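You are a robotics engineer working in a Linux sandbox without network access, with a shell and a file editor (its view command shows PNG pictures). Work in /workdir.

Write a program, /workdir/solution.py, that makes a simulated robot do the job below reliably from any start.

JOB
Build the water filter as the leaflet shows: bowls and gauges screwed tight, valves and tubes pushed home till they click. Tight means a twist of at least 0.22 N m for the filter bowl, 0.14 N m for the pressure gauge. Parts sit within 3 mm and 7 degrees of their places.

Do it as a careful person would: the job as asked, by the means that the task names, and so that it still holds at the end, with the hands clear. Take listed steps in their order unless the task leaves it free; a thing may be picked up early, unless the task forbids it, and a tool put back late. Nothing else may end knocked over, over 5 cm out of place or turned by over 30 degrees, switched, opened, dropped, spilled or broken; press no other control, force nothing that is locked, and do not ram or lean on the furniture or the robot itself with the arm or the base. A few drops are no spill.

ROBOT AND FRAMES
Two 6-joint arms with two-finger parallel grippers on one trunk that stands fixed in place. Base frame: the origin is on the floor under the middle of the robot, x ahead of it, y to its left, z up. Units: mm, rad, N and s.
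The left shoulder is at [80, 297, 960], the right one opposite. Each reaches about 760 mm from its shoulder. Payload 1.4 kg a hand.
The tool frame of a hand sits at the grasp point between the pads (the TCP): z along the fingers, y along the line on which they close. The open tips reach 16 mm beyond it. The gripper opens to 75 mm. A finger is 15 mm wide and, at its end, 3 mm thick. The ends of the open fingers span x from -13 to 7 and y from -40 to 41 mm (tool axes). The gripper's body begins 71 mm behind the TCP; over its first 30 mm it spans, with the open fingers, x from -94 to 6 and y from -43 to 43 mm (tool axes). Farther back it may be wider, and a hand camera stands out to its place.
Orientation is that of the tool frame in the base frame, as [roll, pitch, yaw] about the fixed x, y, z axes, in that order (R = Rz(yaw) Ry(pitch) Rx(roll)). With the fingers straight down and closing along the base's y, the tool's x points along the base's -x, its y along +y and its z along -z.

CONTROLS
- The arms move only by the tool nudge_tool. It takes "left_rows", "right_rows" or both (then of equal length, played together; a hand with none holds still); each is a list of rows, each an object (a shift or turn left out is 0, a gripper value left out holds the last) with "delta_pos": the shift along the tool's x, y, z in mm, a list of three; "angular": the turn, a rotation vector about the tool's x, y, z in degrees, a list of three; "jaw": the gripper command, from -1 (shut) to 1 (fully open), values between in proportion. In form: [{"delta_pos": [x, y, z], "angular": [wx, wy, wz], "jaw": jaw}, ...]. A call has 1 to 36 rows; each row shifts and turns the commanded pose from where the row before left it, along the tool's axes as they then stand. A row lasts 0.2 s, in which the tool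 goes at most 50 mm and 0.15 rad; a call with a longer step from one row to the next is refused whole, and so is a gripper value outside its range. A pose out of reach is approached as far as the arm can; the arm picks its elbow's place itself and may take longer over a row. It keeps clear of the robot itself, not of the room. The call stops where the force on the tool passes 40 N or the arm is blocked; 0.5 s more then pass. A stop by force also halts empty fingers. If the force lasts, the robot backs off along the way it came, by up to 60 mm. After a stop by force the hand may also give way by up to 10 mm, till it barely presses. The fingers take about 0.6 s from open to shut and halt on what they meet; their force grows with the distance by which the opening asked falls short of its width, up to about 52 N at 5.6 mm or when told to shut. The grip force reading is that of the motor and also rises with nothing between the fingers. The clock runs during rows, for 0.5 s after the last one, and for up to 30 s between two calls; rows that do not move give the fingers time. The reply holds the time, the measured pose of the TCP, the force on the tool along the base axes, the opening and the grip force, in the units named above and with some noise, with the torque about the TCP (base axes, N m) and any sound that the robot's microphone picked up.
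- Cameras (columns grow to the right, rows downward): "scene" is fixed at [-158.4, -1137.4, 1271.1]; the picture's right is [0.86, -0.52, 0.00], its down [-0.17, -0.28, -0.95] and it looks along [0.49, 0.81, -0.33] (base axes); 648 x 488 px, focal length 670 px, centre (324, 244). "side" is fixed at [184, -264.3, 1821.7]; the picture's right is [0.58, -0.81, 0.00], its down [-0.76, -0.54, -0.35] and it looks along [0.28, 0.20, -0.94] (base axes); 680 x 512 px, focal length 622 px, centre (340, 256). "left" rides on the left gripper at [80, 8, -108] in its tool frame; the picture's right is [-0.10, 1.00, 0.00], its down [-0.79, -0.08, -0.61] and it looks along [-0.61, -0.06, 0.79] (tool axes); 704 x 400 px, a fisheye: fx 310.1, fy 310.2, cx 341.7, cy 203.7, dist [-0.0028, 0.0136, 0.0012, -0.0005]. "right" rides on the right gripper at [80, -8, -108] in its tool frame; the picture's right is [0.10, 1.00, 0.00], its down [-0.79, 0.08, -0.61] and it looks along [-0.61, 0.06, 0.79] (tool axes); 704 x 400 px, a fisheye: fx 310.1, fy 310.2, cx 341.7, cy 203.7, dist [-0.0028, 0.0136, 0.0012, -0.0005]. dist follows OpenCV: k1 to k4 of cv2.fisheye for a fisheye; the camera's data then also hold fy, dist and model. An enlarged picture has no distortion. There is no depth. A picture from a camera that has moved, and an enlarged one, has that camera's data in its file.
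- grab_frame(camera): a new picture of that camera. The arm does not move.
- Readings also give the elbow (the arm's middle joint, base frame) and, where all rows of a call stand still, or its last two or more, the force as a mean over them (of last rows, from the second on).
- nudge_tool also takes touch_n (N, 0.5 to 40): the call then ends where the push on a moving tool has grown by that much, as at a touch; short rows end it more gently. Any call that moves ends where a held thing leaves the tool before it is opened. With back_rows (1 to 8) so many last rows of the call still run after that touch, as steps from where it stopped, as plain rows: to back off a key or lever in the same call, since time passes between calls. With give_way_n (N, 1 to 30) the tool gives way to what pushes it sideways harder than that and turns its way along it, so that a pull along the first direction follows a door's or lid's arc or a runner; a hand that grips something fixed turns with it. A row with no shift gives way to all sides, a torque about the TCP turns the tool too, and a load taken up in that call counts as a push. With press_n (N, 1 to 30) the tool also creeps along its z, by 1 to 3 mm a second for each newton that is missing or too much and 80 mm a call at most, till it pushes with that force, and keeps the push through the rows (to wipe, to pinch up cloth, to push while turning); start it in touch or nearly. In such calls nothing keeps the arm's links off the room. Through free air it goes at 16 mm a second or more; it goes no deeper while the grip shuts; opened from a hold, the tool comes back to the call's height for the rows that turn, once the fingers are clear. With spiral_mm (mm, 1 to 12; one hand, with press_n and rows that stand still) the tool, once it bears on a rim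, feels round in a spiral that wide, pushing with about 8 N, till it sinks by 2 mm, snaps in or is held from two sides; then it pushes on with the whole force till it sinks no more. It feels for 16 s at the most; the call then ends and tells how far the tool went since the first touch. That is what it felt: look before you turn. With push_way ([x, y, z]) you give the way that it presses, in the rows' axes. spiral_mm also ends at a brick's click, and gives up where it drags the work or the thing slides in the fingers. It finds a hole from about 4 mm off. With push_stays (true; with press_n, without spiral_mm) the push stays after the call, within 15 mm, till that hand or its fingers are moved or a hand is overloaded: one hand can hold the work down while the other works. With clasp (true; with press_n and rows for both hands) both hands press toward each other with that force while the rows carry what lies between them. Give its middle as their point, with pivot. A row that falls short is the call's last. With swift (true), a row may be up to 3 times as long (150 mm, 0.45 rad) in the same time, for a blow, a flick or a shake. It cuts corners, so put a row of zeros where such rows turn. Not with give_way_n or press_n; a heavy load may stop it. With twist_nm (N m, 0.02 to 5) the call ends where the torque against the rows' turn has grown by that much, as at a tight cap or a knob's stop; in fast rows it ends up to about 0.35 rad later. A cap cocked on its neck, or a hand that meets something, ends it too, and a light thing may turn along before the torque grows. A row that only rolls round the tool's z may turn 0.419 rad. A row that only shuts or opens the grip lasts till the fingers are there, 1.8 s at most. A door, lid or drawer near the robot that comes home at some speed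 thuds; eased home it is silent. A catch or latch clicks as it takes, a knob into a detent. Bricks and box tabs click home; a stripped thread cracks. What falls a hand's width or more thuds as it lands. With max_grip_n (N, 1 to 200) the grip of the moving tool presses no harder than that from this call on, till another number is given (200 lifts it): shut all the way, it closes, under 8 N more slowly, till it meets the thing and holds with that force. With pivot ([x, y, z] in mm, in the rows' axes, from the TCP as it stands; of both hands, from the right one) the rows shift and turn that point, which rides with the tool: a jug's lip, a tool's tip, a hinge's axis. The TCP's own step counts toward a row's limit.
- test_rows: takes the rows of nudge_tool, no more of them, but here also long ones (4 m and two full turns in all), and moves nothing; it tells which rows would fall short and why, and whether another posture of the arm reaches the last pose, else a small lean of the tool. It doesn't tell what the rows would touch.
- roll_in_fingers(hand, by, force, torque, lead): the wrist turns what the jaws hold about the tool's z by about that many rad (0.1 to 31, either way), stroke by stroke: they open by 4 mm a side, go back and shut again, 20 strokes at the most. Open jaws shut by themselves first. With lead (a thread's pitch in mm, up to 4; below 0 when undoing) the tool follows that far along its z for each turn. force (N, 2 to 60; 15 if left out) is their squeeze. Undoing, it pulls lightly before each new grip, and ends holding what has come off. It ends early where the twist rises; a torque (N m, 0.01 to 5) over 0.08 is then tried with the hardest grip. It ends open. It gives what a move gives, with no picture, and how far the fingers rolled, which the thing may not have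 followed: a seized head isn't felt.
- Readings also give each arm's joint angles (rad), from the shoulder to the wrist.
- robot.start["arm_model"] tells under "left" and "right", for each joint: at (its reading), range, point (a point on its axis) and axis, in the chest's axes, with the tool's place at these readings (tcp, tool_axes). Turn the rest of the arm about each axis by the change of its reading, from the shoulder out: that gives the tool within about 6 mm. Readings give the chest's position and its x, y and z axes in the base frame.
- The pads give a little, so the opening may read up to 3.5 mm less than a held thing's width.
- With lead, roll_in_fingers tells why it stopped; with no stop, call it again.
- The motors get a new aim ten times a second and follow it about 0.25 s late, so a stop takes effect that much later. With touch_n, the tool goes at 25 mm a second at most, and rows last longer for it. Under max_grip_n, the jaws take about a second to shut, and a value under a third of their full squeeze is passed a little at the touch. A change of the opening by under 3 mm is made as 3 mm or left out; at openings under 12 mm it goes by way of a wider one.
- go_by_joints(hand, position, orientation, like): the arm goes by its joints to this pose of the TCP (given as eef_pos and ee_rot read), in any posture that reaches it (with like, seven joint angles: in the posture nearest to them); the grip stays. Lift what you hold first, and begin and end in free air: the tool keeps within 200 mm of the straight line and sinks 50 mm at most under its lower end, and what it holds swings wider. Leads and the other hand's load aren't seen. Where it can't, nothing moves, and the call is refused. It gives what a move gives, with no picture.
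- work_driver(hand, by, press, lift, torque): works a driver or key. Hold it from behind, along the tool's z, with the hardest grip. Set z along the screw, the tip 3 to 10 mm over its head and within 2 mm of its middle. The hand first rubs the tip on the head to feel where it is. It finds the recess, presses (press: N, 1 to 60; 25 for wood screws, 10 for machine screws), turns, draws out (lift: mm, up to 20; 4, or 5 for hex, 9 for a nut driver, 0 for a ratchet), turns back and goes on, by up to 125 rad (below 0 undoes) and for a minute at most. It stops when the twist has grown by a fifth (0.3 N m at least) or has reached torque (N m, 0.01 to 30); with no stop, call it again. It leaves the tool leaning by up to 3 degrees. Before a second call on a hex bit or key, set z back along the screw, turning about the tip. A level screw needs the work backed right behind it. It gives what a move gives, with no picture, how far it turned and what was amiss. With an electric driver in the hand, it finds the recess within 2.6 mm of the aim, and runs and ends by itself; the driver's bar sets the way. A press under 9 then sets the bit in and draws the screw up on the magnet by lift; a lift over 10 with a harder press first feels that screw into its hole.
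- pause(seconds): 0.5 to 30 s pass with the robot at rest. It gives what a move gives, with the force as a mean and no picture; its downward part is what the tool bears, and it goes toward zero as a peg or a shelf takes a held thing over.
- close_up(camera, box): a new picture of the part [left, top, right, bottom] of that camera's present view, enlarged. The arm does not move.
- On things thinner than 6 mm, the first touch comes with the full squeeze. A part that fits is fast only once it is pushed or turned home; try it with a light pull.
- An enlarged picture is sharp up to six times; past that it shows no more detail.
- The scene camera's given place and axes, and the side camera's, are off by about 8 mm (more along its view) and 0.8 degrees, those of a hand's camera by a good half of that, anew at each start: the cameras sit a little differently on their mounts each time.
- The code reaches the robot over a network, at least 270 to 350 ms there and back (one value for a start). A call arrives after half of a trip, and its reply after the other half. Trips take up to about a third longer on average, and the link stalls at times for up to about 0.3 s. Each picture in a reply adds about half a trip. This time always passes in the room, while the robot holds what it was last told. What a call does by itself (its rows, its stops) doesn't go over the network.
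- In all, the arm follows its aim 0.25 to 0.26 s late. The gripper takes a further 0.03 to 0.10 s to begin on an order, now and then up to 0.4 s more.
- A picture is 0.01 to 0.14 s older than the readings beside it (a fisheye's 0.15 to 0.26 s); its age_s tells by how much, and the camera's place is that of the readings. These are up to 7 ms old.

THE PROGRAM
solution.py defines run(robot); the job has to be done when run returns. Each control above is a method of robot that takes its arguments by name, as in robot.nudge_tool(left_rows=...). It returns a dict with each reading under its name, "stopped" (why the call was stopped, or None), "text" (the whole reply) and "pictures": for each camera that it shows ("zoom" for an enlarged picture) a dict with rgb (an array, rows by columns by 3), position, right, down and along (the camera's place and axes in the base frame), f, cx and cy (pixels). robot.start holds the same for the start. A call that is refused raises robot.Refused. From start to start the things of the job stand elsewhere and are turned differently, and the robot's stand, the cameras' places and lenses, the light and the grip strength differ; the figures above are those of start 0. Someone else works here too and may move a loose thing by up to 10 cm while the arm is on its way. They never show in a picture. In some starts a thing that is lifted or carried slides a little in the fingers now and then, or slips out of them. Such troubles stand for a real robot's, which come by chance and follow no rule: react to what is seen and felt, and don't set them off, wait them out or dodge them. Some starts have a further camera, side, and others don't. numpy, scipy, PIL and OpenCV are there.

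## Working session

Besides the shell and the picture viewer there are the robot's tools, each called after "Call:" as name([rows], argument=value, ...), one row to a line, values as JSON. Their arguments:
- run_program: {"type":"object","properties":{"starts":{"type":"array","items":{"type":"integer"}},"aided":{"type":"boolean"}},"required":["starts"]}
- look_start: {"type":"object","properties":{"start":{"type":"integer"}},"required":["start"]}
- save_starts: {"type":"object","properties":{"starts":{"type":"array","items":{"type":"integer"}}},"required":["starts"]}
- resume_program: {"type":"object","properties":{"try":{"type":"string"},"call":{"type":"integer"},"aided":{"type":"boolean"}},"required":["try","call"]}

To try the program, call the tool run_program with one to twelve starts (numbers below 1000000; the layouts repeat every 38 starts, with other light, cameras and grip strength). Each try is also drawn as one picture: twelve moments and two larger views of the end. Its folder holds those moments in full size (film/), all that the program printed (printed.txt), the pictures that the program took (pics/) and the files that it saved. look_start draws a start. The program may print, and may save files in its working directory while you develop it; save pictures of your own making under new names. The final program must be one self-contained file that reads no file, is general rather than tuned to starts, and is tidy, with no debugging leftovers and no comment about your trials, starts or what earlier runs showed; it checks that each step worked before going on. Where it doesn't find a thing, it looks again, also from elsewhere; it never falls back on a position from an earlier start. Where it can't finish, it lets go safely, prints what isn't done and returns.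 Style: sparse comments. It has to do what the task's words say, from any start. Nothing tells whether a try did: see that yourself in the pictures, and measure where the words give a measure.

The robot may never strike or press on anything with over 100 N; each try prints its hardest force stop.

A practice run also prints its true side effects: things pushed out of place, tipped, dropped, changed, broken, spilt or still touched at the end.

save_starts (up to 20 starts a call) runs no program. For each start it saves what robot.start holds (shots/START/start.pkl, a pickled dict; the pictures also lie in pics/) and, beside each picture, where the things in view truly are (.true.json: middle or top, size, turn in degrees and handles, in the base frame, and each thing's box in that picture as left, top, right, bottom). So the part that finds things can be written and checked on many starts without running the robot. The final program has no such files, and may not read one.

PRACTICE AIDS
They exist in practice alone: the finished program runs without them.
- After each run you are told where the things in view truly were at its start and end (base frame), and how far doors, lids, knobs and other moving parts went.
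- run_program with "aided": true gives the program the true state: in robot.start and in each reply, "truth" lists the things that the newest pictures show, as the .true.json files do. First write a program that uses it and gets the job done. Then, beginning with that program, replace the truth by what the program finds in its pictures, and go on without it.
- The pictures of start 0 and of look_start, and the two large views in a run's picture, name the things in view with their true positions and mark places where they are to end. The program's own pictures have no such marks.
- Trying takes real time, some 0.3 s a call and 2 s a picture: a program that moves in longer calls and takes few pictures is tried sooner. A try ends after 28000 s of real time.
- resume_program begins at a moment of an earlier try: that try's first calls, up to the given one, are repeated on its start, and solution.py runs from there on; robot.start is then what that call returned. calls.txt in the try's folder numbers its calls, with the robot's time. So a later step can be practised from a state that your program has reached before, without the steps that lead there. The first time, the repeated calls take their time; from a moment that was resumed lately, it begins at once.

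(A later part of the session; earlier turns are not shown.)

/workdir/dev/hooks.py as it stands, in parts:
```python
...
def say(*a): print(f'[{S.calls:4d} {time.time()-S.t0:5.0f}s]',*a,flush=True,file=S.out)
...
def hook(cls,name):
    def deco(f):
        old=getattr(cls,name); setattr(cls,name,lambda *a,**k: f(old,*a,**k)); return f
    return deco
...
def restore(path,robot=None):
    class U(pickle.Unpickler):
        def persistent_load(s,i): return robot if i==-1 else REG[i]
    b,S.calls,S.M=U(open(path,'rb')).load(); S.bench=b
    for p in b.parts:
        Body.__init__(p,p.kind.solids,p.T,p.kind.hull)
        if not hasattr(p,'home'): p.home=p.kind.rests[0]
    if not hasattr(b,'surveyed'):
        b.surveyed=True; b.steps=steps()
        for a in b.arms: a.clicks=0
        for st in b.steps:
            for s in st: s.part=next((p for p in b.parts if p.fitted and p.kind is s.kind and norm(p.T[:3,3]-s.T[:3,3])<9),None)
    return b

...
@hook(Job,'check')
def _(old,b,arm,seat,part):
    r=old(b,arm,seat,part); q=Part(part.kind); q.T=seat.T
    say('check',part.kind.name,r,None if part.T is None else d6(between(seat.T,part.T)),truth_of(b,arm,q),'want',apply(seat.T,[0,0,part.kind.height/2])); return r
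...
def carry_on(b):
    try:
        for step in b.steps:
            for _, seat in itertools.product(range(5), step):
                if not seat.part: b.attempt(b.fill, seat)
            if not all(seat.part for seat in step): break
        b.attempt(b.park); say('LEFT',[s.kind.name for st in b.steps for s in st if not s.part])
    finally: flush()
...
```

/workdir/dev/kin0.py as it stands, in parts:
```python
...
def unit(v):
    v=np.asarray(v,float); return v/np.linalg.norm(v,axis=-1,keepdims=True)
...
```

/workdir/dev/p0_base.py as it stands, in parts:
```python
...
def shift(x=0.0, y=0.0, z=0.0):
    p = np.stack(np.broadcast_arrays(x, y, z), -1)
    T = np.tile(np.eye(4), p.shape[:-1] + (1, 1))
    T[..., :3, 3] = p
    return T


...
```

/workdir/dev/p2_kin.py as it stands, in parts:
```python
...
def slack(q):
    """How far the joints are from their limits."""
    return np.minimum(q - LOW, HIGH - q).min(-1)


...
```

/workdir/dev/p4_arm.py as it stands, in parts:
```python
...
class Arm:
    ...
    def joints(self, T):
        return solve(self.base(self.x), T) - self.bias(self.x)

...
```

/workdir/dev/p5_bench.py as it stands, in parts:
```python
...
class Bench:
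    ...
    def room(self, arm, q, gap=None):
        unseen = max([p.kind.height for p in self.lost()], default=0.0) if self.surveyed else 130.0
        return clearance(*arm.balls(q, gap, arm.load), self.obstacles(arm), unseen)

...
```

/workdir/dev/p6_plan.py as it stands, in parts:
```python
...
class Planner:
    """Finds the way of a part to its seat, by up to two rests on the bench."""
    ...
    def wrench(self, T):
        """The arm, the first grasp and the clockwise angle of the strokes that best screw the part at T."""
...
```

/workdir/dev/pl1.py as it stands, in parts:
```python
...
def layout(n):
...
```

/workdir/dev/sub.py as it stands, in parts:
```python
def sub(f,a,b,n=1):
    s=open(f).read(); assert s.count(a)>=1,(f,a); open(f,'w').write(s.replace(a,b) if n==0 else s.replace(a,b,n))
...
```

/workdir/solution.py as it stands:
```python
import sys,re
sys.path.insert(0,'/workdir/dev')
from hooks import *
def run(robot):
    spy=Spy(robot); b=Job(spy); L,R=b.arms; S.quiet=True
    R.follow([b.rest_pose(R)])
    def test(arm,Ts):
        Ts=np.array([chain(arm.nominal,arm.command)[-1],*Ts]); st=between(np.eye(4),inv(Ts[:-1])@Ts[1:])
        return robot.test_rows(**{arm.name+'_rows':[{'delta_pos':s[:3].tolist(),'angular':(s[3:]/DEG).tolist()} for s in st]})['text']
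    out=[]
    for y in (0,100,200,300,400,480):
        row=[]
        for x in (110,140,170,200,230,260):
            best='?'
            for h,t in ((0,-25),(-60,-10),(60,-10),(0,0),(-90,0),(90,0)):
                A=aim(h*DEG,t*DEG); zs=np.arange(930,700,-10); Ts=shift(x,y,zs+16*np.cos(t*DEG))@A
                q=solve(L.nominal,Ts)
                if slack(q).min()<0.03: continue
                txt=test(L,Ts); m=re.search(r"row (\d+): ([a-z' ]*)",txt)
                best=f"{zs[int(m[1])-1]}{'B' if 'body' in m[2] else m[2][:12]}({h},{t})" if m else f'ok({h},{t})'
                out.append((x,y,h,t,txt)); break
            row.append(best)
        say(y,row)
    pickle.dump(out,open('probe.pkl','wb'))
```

```bash
cd /workdir/dev; cat p6_plan.py p7_hand.py
```

```text
# ---------------------------------------------------------------- choosing grasps

Move = collections.namedtuple('Move', 'cost arm grip take put goal last')


class Seat:
    """Where a part is to end, and heights above that: where it enters its fitting, up to where it then
    slides freely, where it is brought in, and where it is let go."""

    def __init__(self, kind, at, z, entry, free, lift, drop=0.0):
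        self.kind, self.T, self.begun, self.part, self.strokes = kind, shift(*at, z), None, None, []
        self.entry, self.free, self.lift, self.drop = entry, free, lift, drop

    @property
    def turns(self):
        return self.strokes[-1][0] if self.strokes else 0.0


def steps():
    """The leaflet's steps, in order."""
    return [[Seat(GASKET, p, DECK, 19.4, 14, 45, drop=9) for p in NECKS],
            [Seat(k, p, NECK_TOP, 15.1, 0, 30) for k, p in zip(CARTRIDGES, NECKS)],
            [Seat(BOWL, p, DECK + 6, 13.4, 8.7, 112, drop=8) for p in NECKS],
            [Seat(GAUGE, p, DECK, 10.8, 5, 26) for p in STUDS],
            [Seat(k, p, DECK + 4, 15.7, 1, 35) for k, p in zip(VALVES, STUBS)],
            [Seat(k, p, DECK + 34, 18, 2, 48) for k, p in zip(TUBES, STUBS)]]


def penalty(margin, least, poor, good):
    """What a small margin costs: little down to a poor one, then steeply more."""
    want = np.maximum((good - margin) / (good - poor), 0)
    return np.where(margin > least, 3 * want ** 2 + 25 * np.maximum(want - 1, 0), np.inf)


@functools.cache
def possible(kind):
    """Which grasps leave the hand clear of the part itself."""
    free = np.zeros(kind.grasps.shape[:2], bool)
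    for k, width in enumerate(kind.widths):
        poses = [(kind.grasps[k], width + 1, 0.2), (kind.grasps[k] @ shift(z=-15), width + SPARE, 1)]
        free[k] = np.all([clearance(apply(T, hand_balls(gap, 0)[:, :3]), hand_balls(gap, 0)[:, 3], [kind.at(np.eye(4))], -1e3) > least
                          for T, gap, least in poses], 0)
    return free


class Planner:
    """Finds the way of a part to its seat, by up to two rests on the bench."""

    def __init__(self, bench, part):
        self.bench, self.part, self.kind = bench, part, part.kind
        steep = np.minimum(abs(self.kind.tilts), abs(np.pi - self.kind.tilts))
        self.each = (1 + 0.3 * steep ** 2 + 8 * (self.kind.levels > self.kind.height))[:, None]

    def over_bench(self, T):
        free, up = possible(self.kind).copy(), (T @ self.kind.grasps)[..., 2, :]
        for width in np.unique(self.kind.widths):
            balls, some = hand_balls(width + SPARE, 0), self.kind.widths == width
            free[some] &= (up[some] @ np.c_[balls[:, :3], np.ones(len(balls))].T - balls[:, 3]).min(-1) > 0.5
        return free

    def reach(self, T, allowed, lift=30.0):
        """Cost of each hand, grip and heading for the part at T, by the joints alone. A straight arm aims badly."""
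        cost, tools = np.full((2, *allowed.shape), np.inf), T @ self.kind.grasps[allowed]
        for side, arm in enumerate(self.bench.arms):
            q = arm.joints(tools)
            margin = np.minimum(slack(q), q[:, 2] - (0.6 if T[2, 3] > DECK - 1 else 0.45))
            some = margin > 0.03
            for way in (shift(z=lift) @ tools[some], tools[some] @ shift(z=-STANDOFF)):
                margin[some] = np.minimum(margin[some], slack(arm.joints(way)) + 0.02)
            snagged = sum((norm(tools[:, :3, 3] - S[:3, 3]) < 70) & (np.sum(tools[:, :3, :3] * S[:3, :3], (1, 2)) > 2.85) for S in arm.snags)
            cost[side][allowed] = penalty(margin, 0.03, 0.1, 0.45) + 3 * snagged
        return cost

    def crowding(self, T, cost, ways, weight=1.0):
        """Adds the cost of what stands near the hand at T and after these moves (up, back)."""
        for side, arm in enumerate(self.bench.arms):
            bodies = self.bench.bodies(self.part) + [WALL, arm.stand]
            for width in np.unique(self.kind.widths):
                some = np.isfinite(cost[side]) & (self.kind.widths == width)[:, None]
                if some.any():
                    tools = T @ self.kind.grasps[some]
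                    room = [clearance(*arm.balls(arm.joints(shift(z=up) @ tools @ shift(z=-back)), width + (SPARE if up == 0 else 0)),
                                      bodies, -4, 12) for up, back in ways]
                    cost[side][some] += weight * penalty(np.min(room, 0), -1.5, 1.5, 10)
                    if self.kind is GASKET and T[2, 3] < DECK:
                        squashed = clearance(*arm.balls(arm.joints(tools), 35.0), bodies, -4, 12)
                        cost[side][some] += np.where(squashed > 2, 0, 12)
        return cost

    def handling(self, T, lift=30.0):
        ways = [(0, 0), (0, STANDOFF / 2), (0, STANDOFF), (lift / 2, 0), (lift, 0)]
        return self.crowding(T, self.reach(T, self.over_bench(T), lift), ways)

    def finishing(self, seat):
        cost = self.handling(shift(z=seat.drop) @ seat.T, seat.lift - seat.drop) + 1.5 * self.each
        return cost + (self.kind in VALVES + TUBES) * 3 * self.kind.tilts[:, None] ** 2

    def wrench(self, T):
        """The arm, the first grasp and the clockwise angle of the strokes that best screw the part at T."""
        allowed, ways = self.over_bench(T) & (self.kind.widths == self.kind.widths.min())[:, None], [(0, 0), (0, STANDOFF / 2), (0, STANDOFF)]
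        cost = [self.crowding(S, self.reach(S, allowed, 0.0), ways, 6.0) for S in T @ rz(np.array([0, 5, 10]) * DEG)]
        cost, spans = np.stack(cost, -1).reshape(2, -1, 72), np.arange(4, 22)
        worst = np.maximum.accumulate([np.roll(cost, k, -1) for k in range(22)])[spans]
        total = worst + 90 / spans[:, None, None, None] + 2 * self.each
        span, side, grip, heading = best = np.unravel_index(np.argmin(total), total.shape)
        if np.isinf(total[best]):
            raise Trouble('no way to turn it')
        return self.bench.arms[side], rz(5 * heading * DEG) @ self.kind.grasps[grip, 0], 5 * spans[span] * DEG

    def rests(self, lying):
        """Free places to put the part down: poses, their rough costs, and the cost of using them."""
        kind, radius = self.kind, self.kind.radius if lying else self.kind.widths.max() / 2
        step = 90 if lying else 40
        x, y = grid(np.arange(BENCH_X[0] + radius + 22, 200, step), np.arange(-480, 481, step + 10))
        room = clearance(np.c_[x, y, 0 * x + 3][:, None], radius, self.bench.bodies(self.part), -1e3, 60)
        edge = np.minimum(x - BENCH_X[0], BENCH_Y[1] - abs(y))
        ways = [rz(a) @ rest for rest in kind.rests if rest[2, 2] < 0.5 for a in HEADINGS[::2]] if lying else [shift()]
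        for way in ways:
            allowed = self.over_bench(way) if lying or kind.round else np.repeat(self.over_bench(way).any(1)[:, None], 24, 1)
            for k in np.flatnonzero(room > 16):
                T = shift(x[k], y[k]) @ way
                cost, price = self.reach(T, allowed), 1 + lying + 20 / room[k] + 40 / edge[k] + 8 * (kind in TUBES)
                for j in range(0, 24, 24 if lying or kind.round else 2):
                    yield T @ rz(HEADINGS[j]), np.where(self.over_bench(way) if j == 0 else possible(kind), np.roll(cost, -j, -1), np.inf), price

    def spare(self, arm):
        """Where the held part can be put down as it is held: where it came from, or else at a free place."""
        homes = [] if self.kind in TUBES else [self.part.home]
        others = (T @ rz(a) for lying in (False, True) for T, *_ in sorted(self.rests(lying), key=lambda r: r[2])
                  for a in HEADINGS[:24 if self.kind.round else 1])
        for T in itertools.chain(homes, others):
            q = arm.joints(shift(z=[0, 30]) @ T @ inv(arm.load[1]))
            if slack(q).min() > 0.03 and clearance(*arm.balls(q), self.bench.obstacles(arm), -4).min() > 0:
                return T
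        raise Trouble('no place to put it down')

    def plan(self, seat):
        """The next move, with the cost of all that remain."""
        def least(cost):
            return cost.min(-1, keepdims=True) if self.kind.round else cost

        start, end = self.handling(self.part.T), self.finishing(seat)
        poses, costs, prices, exact = [seat.T], [end], [0.0], {0}
        for wider in (None, False, True):
            for T, cost, price in self.rests(wider) if wider is not None else []:
                if np.isfinite(cost).any():
                    poses.append(T), costs.append(cost.astype(np.float32)), prices.append(price)
            table = np.array([least(c) for c in costs], np.float32)
            for _ in range(80):
                # onward[n][k]: the least cost from resting at place k, with n more moves at most
                onward = [np.r_[0, [np.inf] * (len(poses) - 1)]]
                leave = [table[0]]
                for _ in range(2):
                    onward.append(np.r_[0, (table[1:] + self.each + leave[-1]).min((1, 2, 3), initial=np.inf) + prices[1:]])
                    leave.append((table + onward[-1][:, None, None, None]).min(0))
                here, way = least(start), []
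                for n in (2, 1, 0):
                    total = here + self.each + leave[n]
                    grip = np.unravel_index(np.argmin(total), total.shape)
                    way.append((total[grip], grip, int(np.argmin(table[(slice(None), *grip)] + onward[n]))))
                    here = table[way[-1][2]]
                    if way[-1][2] == 0:
                        break
                rough = {k for *_, k in way} - exact
                if not rough or np.isinf(way[0][0]):
                    break
                for k in rough:
                    costs[k] = self.handling(poses[k])
                    table[k] = least(costs[k])
                exact |= rough
            total, (side, grip, heading), k = way[0]
            if not rough and total < least(end).min() + {None: 4.5, False: 11, True: np.inf}[wider]:
                take, put = (c[side, grip].argmin() if self.kind.round else heading for c in (start, costs[k]))
                return Move(total, self.bench.arms[side], grip, take, put, poses[k] @ rz(HEADINGS[put] - HEADINGS[take]), k == 0)
        raise Trouble('no way to take it there')


# ---------------------------------------------------------------- handling

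def spun(prior, kind, T):
    """A round part's turn about its own axis does not show; a valve's may be a little off."""
    axis = np.outer(np.r_[0, 0, 0, T[:3, 2]], np.r_[0, 0, 0, T[:3, 2]])
    return (np.eye(6) - axis) @ prior @ (np.eye(6) - axis) + (not kind.round) * (3 * DEG) ** 2 * axis


class Hands(Bench):
    """Takes parts, carries them and puts them down."""

    def refresh(self, arm, part):
        """Looks at a part and its neighbours from above. Returns whether all are where they were."""
        near = [p for p in self.parts if p.T is not None and not p.fitted and norm(p.centre - part.centre) < 170]
        before = [p.centre for p in near]
        self.face(arm, part.centre, 250)
        view = arm.look(corners(part.centre, 150))
        self.review(arm, view)
        for p in sorted(near, key=lambda p: p is part):
            if p.T is not None:
                p.doubt = 3.0
                self.see(arm, view, p, [p.T], 0.6, 0.7)
        return all(p.T is not None and norm(p.centre - c) < 6 for p, c in zip(near, before))

    def take(self, arm, part, grip, heading):
        kind, grasp, back = part.kind, part.kind.grasps[grip, heading], shift(z=-STANDOFF)
        self.use(arm)
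        self.travel(arm, arm.joints(part.T @ grasp @ back), min(kind.widths[grip] + SPARE, OPEN))
        part.home = part.T
        for part.doubt in (4.0, 1.5, 1.0):
            arm.settle(part.T @ grasp @ back, 3.0)
            view = arm.look(corners(part.centre, 1.1 * part.radius + 12))
            if not self.see(arm, view, part, [part.T] if part.sure else alike(kind, part.T, view.T[:3, 3]), 0.36):
                part.T = None
            if part.T is None or norm(between(part.home, part.T)[3:]) > 20 * DEG:
                raise Trouble(f'the {kind.name} is not as it was')
            if part.doubt < 4 and norm(between(arm.T, part.T @ grasp @ back)[:3]) < 5:
                break
        self.reach_in(arm, part.T @ grasp)
        arm.grip(kind.force)
        if kind is GASKET and arm.gap > 41:
            # the fingertips have met the rack
            arm.relax(kind.widths[grip] + SPARE)
            arm.settle(shift(z=3) @ part.T @ grasp, 1.2)
            arm.grip(kind.force)
        arm.load, part.home, part.T = (part, inv(arm.T) @ part.T), part.T, None
        part.gripped = arm.load[1]
        if not kind.widths[grip] * (0.5 if kind is GASKET else 0.95) - 4 < arm.gap < kind.widths[grip] + 4:
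            arm.load = None
            raise Trouble(f'the fingers missed the {kind.name}')
        self.lift(arm, self.held(arm)[2, 3] + 1)
        if kind is not GASKET:
            self.measure_grip(arm)

    def lift(self, arm, least=0.0):
        """Raises the held part straight up, clear of the manifold's fittings. One that will not come is let go."""
        part, (x, y, z) = arm.load[0], self.held(arm)[:3, 3]
        clear = (100 + 50 * (part.kind is BOWL)) * (MANIFOLD.gap([x, y, 10]) < 0)
        if z < max(clear, least):
            part.fast = bool(arm.line(shift(z=30) @ arm.T, free=False) or self.held(arm)[2, 3] < z + 13)
            if part.fast:
                self.let_go(arm)
                raise Trouble(f'the {part.kind.name} does not come up')
        if self.held(arm)[2, 3] < clear:
            arm.line(shift(z=clear - self.held(arm)[2, 3]) @ arm.T)

    def reach_in(self, arm, goal):
        arm.settle(goal @ shift(z=-14), 2.0)
        arm.settle(goal, 1.2)

    def held(self, arm):
        return arm.T @ arm.load[1]

    def look_held(self, arm, extra=()):
        return arm.look(np.vstack([apply(self.held(arm), part_balls(arm.load[0].kind)[:, :3]), corners(arm.T[:3, 3], 50), *extra]))

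    def see_held(self, arm, view, prior=None):
        """Corrects how the part lies in the fingers. Every fit starts from how it was gripped, lest errors add up."""
        part, pivot = arm.load[0], arm.T[:3, 3]
        view.T, view.contrast = arm.camera(arm.x), 0.01
        if prior is None:
            prior = spread([2, 0.5, 2], [1, 6, 1], arm.T) if part.kind is GASKET else spread([0.8, 0.5, 0.8], [1, 1, 1], arm.T)
        T = arm.T @ part.gripped
        fit = view.fit([part.at(T)], self.bodies() + arm.own()[:1], pivot, spun(prior, part.kind, T))
        if fit.share < 0.42 or fit.count < 20:
            return 0.0
        if part.kind is not GAUGE or norm(fit.step[:3]) > 2:
            arm.load = part, inv(arm.T) @ motion(fit.step, pivot) @ T
        return fit.share

    def measure_grip(self, arm):
        """Finds out, where the held part shows all round, whether it has slid."""
        part, view = arm.load[0], self.look_held(arm)
        close = self.see_held(arm, view, None if part.kind is GASKET else spread([1.5, 1, 1.5], [1.2, 2.5, 1.2], arm.T))
        load = arm.load
        if close > 0.9 or self.see_held(arm, view, spread([5, 1, 5], [2, 9, 2], arm.T)) < close + 0.1:
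            arm.load = load
        part.gripped = arm.load[1]

    def let_go(self, arm):
        """Opens the fingers a little and backs them off."""
        arm.relax()
        part = arm.load[0]
        part.T, arm.load = self.held(arm), None
        arm.relax(min(max(arm.gap, part.kind.widths.min()) + SPARE, OPEN))
        arm.line(arm.T @ shift(z=-STANDOFF))

    def bring(self, arm, T):
        self.travel(arm, arm.joints(T @ inv(arm.load[1])))

    def lower(self, arm, goal, height, rows=3):
        """Takes the held part's lower end straight to a height above its goal."""
        return arm.creep(arm.load[1][:3, 3], goal[:3, 3] + height * Z - self.held(arm)[:3, 3], rows)

    def put_down(self, arm, T):
        part = arm.load[0]
        self.bring(arm, shift(z=30) @ T)
        self.measure_grip(arm)
        arm.settle(shift(z=8) @ T @ inv(arm.load[1]), 1.5)
        self.lower(arm, T, -3)
        self.let_go(arm)
        part.T = part.home = shift(*(part.centre - apply(T, part.middle))[:2]) @ T

    def look_over(self, arm, at):
        """Looks at the held part and the manifold round a place, and corrects what is known of both."""
        view = self.look_held(arm, [[(0, np.clip(at[1] + y, -180, 180), DECK) for y in (-120, 120)], corners(at, 60)])
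        self.fix(arm, view, at)
        return self.see_held(arm, view)

    def align(self, arm, goal):
        """Brings the held part to a pose over the manifold."""
        for turn in range(6):
            arm.settle(goal @ inv(arm.load[1]), 1.5 if turn else 2.5, arm.load[1][:3, 3])
            before = self.held(arm)
            seen = self.look_over(arm, goal[:3, 3] - 20 * Z)
            if not seen:
                self.measure_grip(arm)
            miss = between(self.held(arm), goal)
            if seen and norm(between(before, self.held(arm))[:3]) < 2 and norm(miss[:2]) < 3 and norm(miss[3:]) < 2 * DEG:
                return
        if not seen or norm(miss[:2]) > 5:
            raise Trouble('the part could not be lined up')
```

```bash
cd /workdir/dev; cat p8_job.py; cat pl6.py dv.py devsol.sh build.sh lg.sh sub.py show.py
```

```text
# ---------------------------------------------------------------- the job

# where to try a fitting: along the camera's line of sight, which is known least well, and across it
TRIES = [(0, 0), (0, 0), (1.6, 0), (-1.6, 0), (0.8, 1.3), (-0.8, -1.3), (3, 0), (-3, 0), (-0.8, 1.3), (0.8, -1.3), (4.4, 0), (-4.4, 0)]
# pitch, grip force, and the rise of the twist (N m) that counts as tight
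THREADS = {BOWL: (3.0, 28.0, 0.26), GAUGE: (1.67, 20.0, 0.16)}


class Job(Hands):
    """Puts each part into its seat."""

    def __init__(self, robot):
        super().__init__(robot)
        self.steps = steps()

    def enter(self, arm, seat, goal):
        """Lowers the held part into its fitting; where it lands on the rim, it is tried a little aside."""
        depth = min(seat.entry - seat.free, 7)
        for k, (along, across) in enumerate(TRIES):
            if k % 4 == 0:
                arm.settle(shift(z=seat.lift) @ goal @ inv(arm.load[1]), 4.0)
                self.measure_grip(arm)
                if seat.kind is BOWL:
                    self.align(arm, shift(z=seat.lift - 5) @ goal)
            self.align(arm, shift(z=seat.entry + 7) @ goal)
            sight = unit((goal - arm.camera(arm.x))[:3, 3] * [1, 1, 0])
            aim = shift(*(along * sight + across * np.cross(Z, sight))) @ goal
            arm.hover(arm.load[1][:3, 3], aim[:3, 3] + (seat.entry + 2.5) * Z, 0.8)
            self.lower(arm, aim, seat.entry - depth - 2, 1)
            arm.relax()
            self.look_over(arm, goal[:3, 3])
            off = between(goal, self.held(arm))
            if off[2] < seat.entry - 0.6 * depth and norm(off[:2]) < 4 + abs(along) and norm(off[3:5]) < 8 * DEG:
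                return
            arm.line(shift(z=seat.entry + 6 - off[2]) @ arm.T)
        raise Trouble(f'the {seat.kind.name} does not go in')

    def push(self, arm, force):
        """Bears straight down on the held part, and eases off again."""
        lead, ramp = arm.lead(arm.q, arm.load[1][:3, 3], force), np.linspace(0, 1, int(force / 3) + 3)
        return arm.play([arm.q + u * lead for u in (*ramp[1:], 1, 1, 1, *ramp[-2::-1], 0)], free=False)

    def fit_gasket(self, arm, seat, goal):
        self.enter(arm, seat, goal)
        self.lower(arm, goal, seat.drop - 2)
        self.let_go(arm)

    def fit_cartridge(self, arm, seat, goal):
        self.enter(arm, seat, goal)
        self.lower(arm, goal, -3)
        self.push(arm, 6.0)
        self.let_go(arm)

    def fit_plug(self, arm, seat, goal):
        """A valve or a tube is pushed ever harder till it clicks."""
        self.enter(arm, seat, goal)
        clicks = arm.clicks
        self.lower(arm, goal, seat.free - 1)
        for force in (6, 12, 17, 22, 27, 32, 36):
            self.push(arm, force)
            if arm.clicks > clicks:
                seat.begun.fast = True
                return self.let_go(arm)
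        raise Trouble(f'the {seat.kind.name} does not click')

    def fit_threaded(self, arm, seat, goal):
        self.enter(arm, seat, goal)
        self.lower(arm, goal, seat.free - 1)
        self.let_go(arm)
        seat.begun.T, seat.strokes = shift(z=seat.free) @ seat.T, []

    def tighten(self, seat, part):
        """Takes a new hold of a part that stands on its thread, and screws it down."""
        arm, grasp, angle = Planner(self, part).wrench(part.T)
        self.use(arm)
        self.travel(arm, arm.joints(part.T @ grasp @ shift(z=-STANDOFF)), part.kind.widths.min() + SPARE + 2)
        self.fix(arm, self.look_seat(arm, part), part.centre)
        self.reach_in(arm, part.T @ grasp)
        tight, needed = 0, THREADS[part.kind][2]
        for _ in np.arange(0, 6.5, angle / (2 * np.pi)):
            turns, twist = self.stroke(arm, seat, grasp, angle)
            tight += turns > 2.4 and twist > np.median([t for n, t in seat.strokes if n <= 2.4]) + needed
            if tight == 2:
                arm.line(arm.T @ shift(z=-STANDOFF))
                return arm
            arm.follow([arm.joints(part.T @ rz(-a) @ grasp) for a in np.linspace(angle, 0, 7)[1:]], 30.0)
            arm.settle(part.T @ grasp, 2.0)
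        raise Trouble(f'the {part.kind.name} does not get tight')

    def stroke(self, arm, seat, grasp, angle):
        """Grips, turns and opens again; the pads slip once the part is well tight. Returns the turns so far and the twist."""
        part, (pitch, force, _), turns = seat.begun, THREADS[seat.kind], seat.turns + angle / (2 * np.pi)
        axis = apply(inv(grasp), grasp[2, 3] * Z)
        arm.grip(force * np.clip(1 + 0.3 * (turns - 3.6), 1, 1.5))
        if abs(arm.gap - part.kind.widths.min()) > 6:
            raise Trouble(f'the fingers missed the {part.kind.name}')
        way = [arm.joints(shift(z=-pitch * a / (2 * np.pi)) @ part.T @ rz(-a) @ grasp) for a in np.linspace(0, angle, 7)[1:]]
        aims = [q + arm.lead(q, axis, 2.5) for q in arm.paced(way, 20.0)]
        stopped = arm.play([*aims, aims[-1]], free=False)
        twist = arm.twist(axis)
        arm.relax()
        arm.relax(part.kind.widths.min() + SPARE + 2)
        if stopped:
            raise Trouble(f'the hand was stopped while turning the {part.kind.name}')
        part.T = shift(z=-min(pitch * angle / (2 * np.pi), part.T[2, 3] - seat.T[2, 3])) @ part.T
        seat.strokes.append((turns, twist))
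        return turns, twist

    def look_seat(self, arm, part):
        ends = [(0, np.clip(part.centre[1] + y, -180, 180), DECK) for y in (-110, 110)]
        return arm.look(np.vstack([corners(part.centre, part.radius + 10), ends]))

    def check(self, arm, seat, part, high=0.0):
        """Whether the part is seen in its seat, or up to so high above it. If not, it is noted as it was seen, or as lost."""
        seen = None
        for turn in range(4):
            part.T = shift(z=high / 2) @ seat.T
            if turn or norm(arm.T[:3, 3] - part.centre) > 200:
                self.face(arm, part.centre, 240, 0.3 + turn)
            view = self.look_seat(arm, part)
            if self.fix(arm, view, part.centre):
                view.contrast, prior = 0.01, spread([2.5, 2.5, 2.5 + high / 3], 3) * (1 if turn < 2 else 8)
                fit = view.fit([part], self.bodies(part) + arm.own(), part.centre, spun(prior, part.kind, part.T))
                if fit.share > 0.55 and fit.count > 25:
                    seen, rise = motion(fit.step, part.centre) @ part.T, np.clip(fit.step[2], -high / 2, high / 2)
                    if norm(fit.step[:3] - rise * Z) < 3 and norm(fit.step[3:]) < 6 * DEG:
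                        part.T = shift(z=rise) @ part.T
                        return True
        part.home, part.T = seat.T, seen
        return False

    def choose(self, seat):
        self.survey()
        for part in sorted((p for p in self.parts if p.kind is seat.kind and p.T is not None and not p.fitted),
                           key=lambda p: norm(p.centre - seat.T[:3, 3])):
            with contextlib.suppress(Trouble):
                return part, Planner(self, part).plan(seat)
        raise Trouble(f'no {seat.kind.name} can be taken')

    def place(self, seat):
        """Takes a part to the seat, by way of rests on the bench if need be. Returns the arm that did it."""
        fit = (self.fit_gasket if seat.kind is GASKET else self.fit_cartridge if seat.kind in CARTRIDGES
               else self.fit_threaded if seat.kind in THREADS else self.fit_plug)
        for _ in range(8):
            part, move = self.choose(seat)
            if self.refresh(move.arm, part):
                self.take(move.arm, part, move.grip, move.take)
                if move.last:
                    seat.begun = part
                    self.bring(move.arm, shift(z=seat.lift) @ move.goal)
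                    fit(move.arm, seat, move.goal)
                    return move.arm
                self.put_down(move.arm, move.goal)
        raise Trouble('too many moves')

    def stays(self, arm, seat):
        """Whether an earlier try has left a part at the seat that need not be taken out again."""
        part, threaded = seat.begun, seat.kind in THREADS
        if not part or norm(((part.home if part.T is None else part.T) - seat.T)[:2, 3]) > 20:
            return False
        sound = part.fast or (seat.turns < 6 if threaded else seat.kind not in VALVES + TUBES)
        return self.check(arm, seat, part, seat.free * threaded) and sound

    def fill(self, seat):
        arm = self.arms[int(seat.T[1, 3] < 0)]
        if not self.stays(arm, seat):
            arm = self.place(seat)
        if seat.kind in THREADS:
            arm = self.tighten(seat, seat.begun)
        if not self.check(arm, seat, seat.begun):
            raise Trouble(f'the {seat.kind.name} is not in its seat')
        seat.part, seat.begun.fitted = seat.begun, True
        for arm in self.arms:
            arm.snags = []

    def withdraw(self):
        """Puts down what a hand holds, and takes the hands off the work."""
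        for arm in self.arms:
            arm.snags.append(arm.T)
            with contextlib.suppress(Trouble, self.robot.Refused):
                if arm.load:
                    arm.relax()
                    self.lift(arm)
                    self.put_down(arm, Planner(self, arm.load[0]).spare(arm))
            with contextlib.suppress(Trouble, self.robot.Refused):
                if not arm.load:
                    self.back_off(arm)

    def attempt(self, work, *arguments):
        try:
            work(*arguments)
            return True
        except (Trouble, self.robot.Refused) as trouble:
            print(f'Trying again: {trouble}.')
            self.withdraw()
            return False

    def build(self):
        if not all(any(self.attempt(self.calibrate, arm) for _ in range(3)) for arm in self.arms):
            return
        self.survey()
        self.find_furniture()
        self.surveyed = True
        for step in self.steps:
            for _, seat in itertools.product(range(8), step):
                if not seat.part:
                    self.attempt(self.fill, seat)
            if not all(seat.part for seat in step):
                return

    def park(self):
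        for arm in self.arms:
            if arm.load:
                self.let_go(arm)
            self.travel(arm, self.rest_pose(arm))


def run(robot):
    job = Job(robot)
    job.build()
    any(job.attempt(job.park) for _ in range(3))
    left = [seat.kind.name for step in job.steps for seat in step if not seat.part]
    print('Not fitted: ' + ', '.join(left) + '.' if left else 'The water filter is built.')
from pl1 import *
import multiprocessing,hooks
def plan_all(b,tag,verbose=False):
    out=[]
    for seat in sum(steps(),[]):
        ps=sorted((p for p in b.parts if p.kind is seat.kind and not p.fitted),key=lambda p:norm(p.centre-seat.T[:3,3]))
        if not ps: p=Part(seat.kind); p.T=seat.T; p.fitted=True; b.parts.append(p); continue
        for p in ps:
            t=time.time(); T0=p.T; line=f'{tag} {seat.kind.name[:12]:12s} {p.centre[:2].round()} yaw {np.arctan2(p.T[1,2],p.T[0,2])/DEG:.0f}'; c=None; n=0
            try:
                for n in range(1,5):
                    m=Planner(b,p).plan(seat); c=c or m.cost
                    line+=f' | c{m.cost:.0f} {m.arm.name[0]} h{p.kind.levels[m.grip]:.0f} t{p.kind.tilts[m.grip]/DEG:.0f} {m.take*15}>{m.put*15} '+('' if m.last else f'{m.goal[:2,3].round()}{"L" if abs(m.goal[2,2])<.5 else ""}')
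                    if m.last: break
                    p.T=m.goal
                if p.kind in (BOWL,GAUGE):
                    p.T=shift(z=seat.free)@seat.T; a,g,h,s=Planner(b,p).wrench(p.T); line+=f' W {a.name[0]} t{p.kind.tilts[g]/DEG:.0f} {h*15} x{s}'
                break
            except Trouble as e: line+=' FAIL'; c=99; p.T=T0
        out.append((c,n,seat.kind.name,line+f' {time.time()-t:.1f}s')); p.T=seat.T; p.fitted=True
    return out
def real(n): return plan_all(layout(n),f'L{n}')
if __name__=='__main__':
    hooks.S.out=open('/dev/null','w')
    res=sum(multiprocessing.Pool(2).map(real,range(12)),[])
    for c,n,k,l in res:
        if c>float(sys.argv[1]) or len(sys.argv)>2 and sys.argv[2] in k: print(l)
    print('moves',sum(r[1] for r in res)/12)
import glob, os, pickle, sys, time
_here=os.path.dirname(os.path.abspath(__file__))
for _f in sorted(glob.glob(_here+'/p[0-9]*.py')):
    exec(compile(open(_f).read(),_f,'exec'))
sys.path.insert(0,_here+'/..')
from mont import montage
np.set_printoptions(suppress=True,precision=2,linewidth=170)
def camT(p):
    T=np.eye(4); T[:3,:3]=Rotation.from_matrix(np.array([p['right'],p['down'],p['along']]).T).as_matrix(); T[:3,3]=p['position']; return T
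def draw(view,bodies,others=(),im=None,label=None):
    im=np.clip(view.rgb[:,:,::-1],0,255).astype(np.uint8).copy() if im is None else im
    P,s,a,b=view.edges(bodies,others)
    if len(P):
        off,like,n=view.offsets(P,s,a,b,3)
        for uv,o,l in zip(view.pixel(P),off,like):
            cv2.circle(im,tuple(int(x) for x in np.round(uv*16)),20,(0,255,0) if abs(o)<1.5 and l>0.35 else (255,0,255),-1,cv2.LINE_AA,4)
    if label is not None: cv2.putText(im,str(label),(5,25),0,0.8,(0,255,255),2)
    return im
#!/bin/bash
cat > /workdir/solution.py <<'F'
import sys
sys.path.insert(0,'/workdir/dev')
from hooks import *
def run(robot): whole(robot)
F
#!/bin/bash
cat /workdir/dev/p[0-8]*.py > /workdir/solution.py; wc -l /workdir/solution.py
#!/bin/bash
# lg.sh RUN [grep-args]: short log
for d in /workdir/runs/$1*; do echo "== $d"; sed -n '/plan /,$p' $d/log.txt | grep -v "TEXT \['stops so\|   see [a-z ]*True\|route\|fit " | grep -E "${2:-.}" | sed 's/held at//; s/yaw [-0-9./]* //; s/  */ /g' | cut -c1-${3:-150}; done
def sub(f,a,b,n=1):
    s=open(f).read(); assert s.count(a)>=1,(f,a); open(f,'w').write(s.replace(a,b) if n==0 else s.replace(a,b,n))
def cut(f,a,b,new):
    s=open(f).read(); i=s.index(a); j=s.index(b,i+1) if b else len(s); open(f,'w').write(s[:i]+new+s[j:])
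import sys,pickle,glob,cv2,numpy as np
sys.path.insert(0,'/workdir')
from mont import montage
# show.py RUN cols scale ids...   (an id picks the last picture at or before that call; suffix r = raw)
def load(f):
    d=pickle.load(open(f,'rb')); d['pic']['rgb']=cv2.imdecode(d['jpg'],1)[:,:,::-1].copy(); return d
def files(run): return sorted(glob.glob(glob.glob(f'/workdir/runs/{run}*')[0]+'/rec/*.pkl'))
if __name__=='__main__':
    ims=[]
    for a in sys.argv[4:]:
        run,a=a.split(':') if ':' in a else (sys.argv[1],a)
        f=[f for f in files(run) if int(f[-8:-4])<=int(a.rstrip('r'))][-1]; d=load(f)
        im=np.clip(d['pic']['rgb']*np.float32(d['balance'])*1.15,0,255).astype(np.uint8)[:,:,::-1].copy()
        if not a.endswith('r'):
            best={}
            for x in d['fits']:
                if x[0] not in best or x[1]>best[x[0]][1] or x[0]=='manifold': best[x[0]]=x
            for k,(name,share,count,uv,ok) in enumerate(best.values()):
                for p,o in zip(uv,ok): cv2.circle(im,tuple(int(x) for x in np.round(p*16)),22,(0,255,0) if o else (255,0,255),-1,cv2.LINE_AA,4)
                cv2.putText(im,f'{name} {share:.2f} {count}',(5,55+22*k),0,0.65,(0,255,255),2)
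        cv2.putText(im,f'{d["n"]} {d["hand"]}',(5,28),0,0.9,(0,255,255),2); ims.append(im)
    montage(ims,int(sys.argv[2]),'/tmp/m.png',float(sys.argv[3]))
```

```bash
cd /workdir/dev; export OMP_NUM_THREADS=1; python3 - <<'E'
from sub import *
sub('hooks.py',"""def _(old,b,arm,seat,part):
    r=old(b,arm,seat,part); q=Part""","""def _(old,b,arm,seat,part,*a):
    r=old(b,arm,seat,part,*a); q=Part""")
sub('hooks.py',"itertools.product(range(5), step)","itertools.product(range(8), step)")
sub('hooks.py',"""    if not hasattr(b,'surveyed'):""","""        if not hasattr(p,'fast'): p.fast=False
    for a in b.arms:
        if not hasattr(a,'snags'): a.snags=[]
    for s in sum(getattr(b,'steps',[]),[]):
        if not hasattr(s,'strokes'): s.strokes,s.begun=[],s.part
    if not hasattr(b,'surveyed'):""")
open('hooks.py','a').write('''
@hook(Planner,'wrench')
def _(old,p,T):
    t=time.time(); a,g,s=old(p,T); say(f'wrench {a.name} z',g[:3,2].round(2),f'span {s/DEG:.0f} {time.time()-t:.1f}s'); return a,g,s
''')
sub('pl6.py',"a,g,h,s=Planner(b,p).wrench(p.T); line+=f' W {a.name[0]} t{p.kind.tilts[g]/DEG:.0f} {h*15} x{s}'","a,g,s=Planner(b,p).wrench(p.T); line+=f' W {a.name[0]} t{np.arccos(-g[2,2])/DEG:.0f} x{s/DEG:.0f}'")
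E
cat pl1.py | head -40; time python3 pl6.py 9 gauge
```

```text
from ev import *
import json
def layout(n):
    st=pickle.load(open(f'/workdir/shots/{n}/start.pkl','rb'))
    seen={}
    for f in glob.glob(f'/workdir/shots/{n}/pics/*.true.json'):
        j=json.load(open(f)); j=j if isinstance(j,list) else j.get('things',j)
        for t in j: seen[t['name'],tuple(t['centre'])]=t
    truth=list(seen.values()); g=[t['centre'] for t in truth if 'gasket' in t['name']]
    M=np.array([g[0][0]+150,0,740.]); tb=[t for t in truth if 'tube' in t['name']]; M[1]=tb[0]['centre'][1]+365
    class R: pass
    r=R(); r.start=st; b=Bench(r); b.parts=true_parts(truth,M)
    for a in b.arms: a.x[:2]=540-M[0],-M[1]; a.q=b.rest_pose(a)
    b.find_furniture(); b.surveyed=True; b.M=M
    return b
def filled(n,upto):
    b=layout(n); ss=sum(steps(),[])
    for seat in ss[:upto]:
        p=next((p for p in b.parts if p.kind is seat.kind and not p.fitted),None)
        if p is None: p=Part(seat.kind); b.parts.append(p)
        p.T=seat.T; p.fitted=True
    return b,ss
if __name__=='__main__':
  import hooks; hooks.S.out=open('/dev/null','w')
  for n in map(int,sys.argv[1:]):
    b=layout(n); print('layout',n,b.M,len(b.parts))
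    for seat in sum(steps(),[]):
        ps=[p for p in b.parts if p.kind is seat.kind and not p.fitted]
        if not ps: print('  missing',seat.kind.name); p=Part(seat.kind); p.T=seat.T; p.fitted=True; b.parts.append(p); continue
        p=min(ps,key=lambda p:norm(p.centre-seat.T[:3,3])); t=time.time(); line=f'  {seat.kind.name[:12]:12s} {p.centre[:2].round()}'
        try:
            for i in range(4):
                m=Planner(b,p).plan(seat)
                line+=f' | c{m.cost:.0f} {m.arm.name[0]} h{p.kind.levels[m.grip]:.0f} t{p.kind.tilts[m.grip]/DEG:.0f} {m.take*15}>{m.put*15} '+('' if m.last else f'{m.goal[:2,3].round()}{"L" if abs(m.goal[2,2])<.5 else ""}')
                if m.last: break
                p.T=m.goal
        except Trouble as e: line+=' FAIL'
        print(line,f'{time.time()-t:.1f}s',flush=True); p.T=seat.T; p.fitted=True
L0 gasket       [-150.   88.] yaw 0 | c12 l h3 t20 270>330  0.8s
L0 gasket       [-150.    0.] yaw 0 | c17 r h3 t35 90>30  0.8s
L0 bowl         [ 195. -317.] yaw 51 | c17 r h64 t135 330>30 [-204.  288.]L | c4 l h64 t75 285>0  W r t60 x105 1.4s
L0 gauge        [-164.  197.] yaw 0 | c3 l h26 t45 30>285  W l t55 x55 0.6s
L0 gauge        [ 67. 371.] yaw 0 | c6 l h26 t30 0>0 [-133.  220.] | c3 r h26 t40 45>75  W r t65 x45 1.2s
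L0 outlet valve [ -86. -453.] yaw 45 | c11 r h8 t110 120>120 [-210. -401.]L | c6 r h42 t55 120>120 [ -20. -280.] | c3 r h42 t25 45>45  4.4s
L1 gasket       [-150.  -88.] yaw 0 | c17 l h3 t35 270>330  0.9s
L1 gauge        [-119.  185.] yaw 0 | c3 l h26 t45 15>285  W l t50 x40 0.8s
L1 gauge        [  2. 314.] yaw 0 | c6 l h26 t30 0>285 [-133. -230.] | c3 r h26 t45 30>75  W r t65 x45 1.4s
L1 inlet valve  [-193.  402.] yaw -149 | c11 l h42 t-90 315>315 [ -6. 341.]L | c6 l h42 t-40 300>300 [-60. 320.] | c3 l h42 t25 315>315  5.3s
L1 outlet valve [ -72. -128.] yaw -92 | c10 r h42 t55 135>135 [ -60. -280.] | c3 r h42 t25 45>45  2.4s
L2 gauge        [ 35. 263.] yaw 0 | c3 l h26 t-20 105>90  W l t65 x65 0.8s
L2 gauge        [ 63. 398.] yaw 0 | c6 l h26 t30 0>300 [-133. -230.] | c3 r h26 t35 15>90  W r t50 x50 1.6s
L3 gauge        [ 36. 204.] yaw 0 | c3 l h26 t-30 90>90  W l t65 x70 1.0s
L3 gauge        [-159.  427.] yaw 0 | c6 l h26 t50 75>285 [-173. -280.] | c3 r h26 t-20 45>270  W r t50 x55 1.9s
L4 bowl         [ 191. -320.] yaw -85 | c12 r h64 t-90 210>210 [ 153. -325.]L | c3 r h124 t60 30>0  W r t30 x105 1.4s
L4 gauge        [-36. 236.] yaw 0 | c3 l h26 t40 0>285  W l t60 x70 0.9s
L4 gauge        [-208.  307.] yaw 0 | c3 r h26 t40 75>75  W r t50 x45 1.1s
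L4 inlet valve  [-163.  188.] yaw 156 | c11 l h42 t-90 315>315 [  6. 320.]L | c6 l h42 t-40 300>300 [-60. 270.] | c3 l h42 t25 315>315  7.7s
L4 outlet valve [ -81. -197.] yaw -68 | c10 r h8 t130 120>120 [-108.  296.]L | c6 l h42 t55 120>120 [-140.  220.] | c3 r h42 t20 330>330  3.9s
L5 gasket       [-150.   88.] yaw 0 | c16 l h3 t25 285>345  0.7s
L5 gasket       [-150.    0.] yaw 0 | c17 l h3 t30 285>330  0.9s
L5 gasket       [-150.  -88.] yaw 0 | c17 r h3 t30 90>30  0.7s
L5 gauge        [ 69. 300.] yaw 0 | c3 l h26 t40 0>285  W l t65 x60 0.5s
L5 gauge        [-13. 452.] yaw 0 | c6 l h26 t15 15>0 [-133.  220.] | c3 r h26 t50 60>60  W r t65 x45 1.1s
L5 outlet valve [  84. -430.] yaw -60 | c10 r h8 t130 120>120 [-210. -401.]L | c6 r h42 t60 120>120 [ -60. -280.] | c3 r h42 t25 45>45  4.9s
L6 gasket       [-150.   88.] yaw 0 | c17 r h3 t35 75>30  0.9s
L6 gauge        [-75. 219.] yaw 0 | c3 l h26 t50 0>300  W l t55 x55 0.7s
L6 gauge        [-151.  287.] yaw 0 | c3 r h26 t50 15>60  W r t65 x45 0.7s
L7 gasket       [-150.   88.] yaw 0 | c17 r h3 t30 90>30  0.9s
L7 gauge        [ 99. 365.] yaw 0 | c3 l h26 t50 0>300  W l t65 x65 0.4s
L7 gauge        [-242.  336.] yaw 0 | c3 r h26 t50 60>60  W r t65 x45 0.6s
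L8 gasket       [-150.   88.] yaw 0 | c17 r h3 t30 105>15  0.9s
L8 gasket       [-150.    0.] yaw 0 | c10 r h3 t20 90>15  0.7s
L8 gauge        [-114.  162.] yaw 0 | c3 l h26 t50 0>300  W l t65 x65 0.7s
L8 gauge        [-21. 448.] yaw 0 | c6 l h26 t10 0>0 [-93. 270.] | c3 r h26 t50 0>60  W r t65 x45 1.2s
L8 outlet valve [-185. -367.] yaw -3 | c11 r h8 t110 120>120 [-210. -301.]L | c6 r h42 t60 120>120 [ -20. -280.] | c3 r h42 t25 45>45  4.0s
L9 gasket       [-150.   88.] yaw 0 | c17 l h3 t25 300>345  0.7s
L9 gasket       [-150.    0.] yaw 0 | c17 l h3 t30 255>330  0.8s
L9 gasket       [-150.  -88.] yaw 0 | c17 r h3 t30 90>30  0.8s
L9 bowl         [ 123. -317.] yaw 64 | c10 r h64 t135 345>30 [ 121. -416.]L | c5 r h124 t90 0>0  W l t60 x105 1.3s
L9 gauge        [ 19. 340.] yaw 0 | c3 l h26 t40 30>285  W l t60 x55 0.5s
L9 gauge        [-116.  324.] yaw 0 | c6 l h26 t0 0>0 [-133.  220.] | c3 r h26 t50 45>60  W r t65 x45 1.2s
L9 outlet valve [-85. -77.] yaw 97 | c14 l h42 t-45 300>300 [-220.   70.] | c3 r h42 t20 330>330  5.3s
L10 gasket       [-150.   88.] yaw 0 | c13 l h3 t20 270>330  0.8s
L10 gasket       [-150.    0.] yaw 0 | c17 r h3 t35 75>30  0.9s
L10 gauge        [ 37. 320.] yaw 0 | c3 l h26 t45 0>285  W l t65 x65 0.5s
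L10 gauge        [171. 298.] yaw 0 | c6 l h26 t50 0>15 [-133.  220.] | c3 r h26 t40 30>75  W r t65 x45 1.4s
L10 outlet valve [-180. -291.] yaw 172 | c12 r h42 t-90 315>315 [ -96. -459.]L | c6 r h42 t55 120>120 [ -20. -280.] | c3 r h42 t25 45>45  7.1s
L11 gasket       [-150.    0.] yaw 0 | c12 l h3 t20 270>330  0.8s
L11 gasket       [-150.  -88.] yaw 0 | c17 r h3 t35 90>30  0.8s
L11 gauge        [-95. 271.] yaw 0 | c3 l h26 t45 0>285  W l t55 x50 0.6s
L11 gauge        [-136.  352.] yaw 0 | c6 l h26 t30 0>285 [-133. -230.] | c3 r h26 t45 30>75  W r t50 x45 1.2s
L11 outlet valve [ -19. -267.] yaw -76 | c13 r h42 t-55 300>300 [-180. -430.] | c3 r h42 t25 45>45  12.6s
moves 19.416666666666668
real	1m49.235s
user	3m3.627s
sys	0m3.623s
```

```bash
cd /workdir/dev; export OMP_NUM_THREADS=1; cat > c2.py <<'E'
from pl1 import *
b=layout(0); arm=b.arms[0]
ways=unit(np.random.randn(42,3))
q=arm.joints(shift(*np.multiply.outer(ways.T,[6,14,26,40]))@arm.T); print(q.shape, b.room(arm,q).shape, slack(q).shape)
print(MANIFOLD.gap([0,0,10]), MANIFOLD.gap([200,0,10]))
print(shift(z=[0,30]).shape)
E
python3 c2.py; python3 -m pyflakes --version 2>/dev/null; ./build.sh; python3 -m pyflakes /workdir/solution.py 2>&1 | head; ./devsol.sh; free -m; ls /workdir/runs | tail -5; du -sh /workdir/runs; df -h /workdir | tail -1
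```

```text
(42, 4, 6) (42, 4) (42, 4)
-6.0 142.7
(2, 4, 4)
1772 /workdir/solution.py
python3.13: No module named pyflakes
               total        used        free      shared  buff/cache   available
Mem:            3984         381        3425          13         401        3603
Swap:              0           0           0
042_start42
042_start43
043_start39
044_start42
045_start42
985M	/workdir/runs
/dev/vda        252G  2.5G   79G   3% /
```

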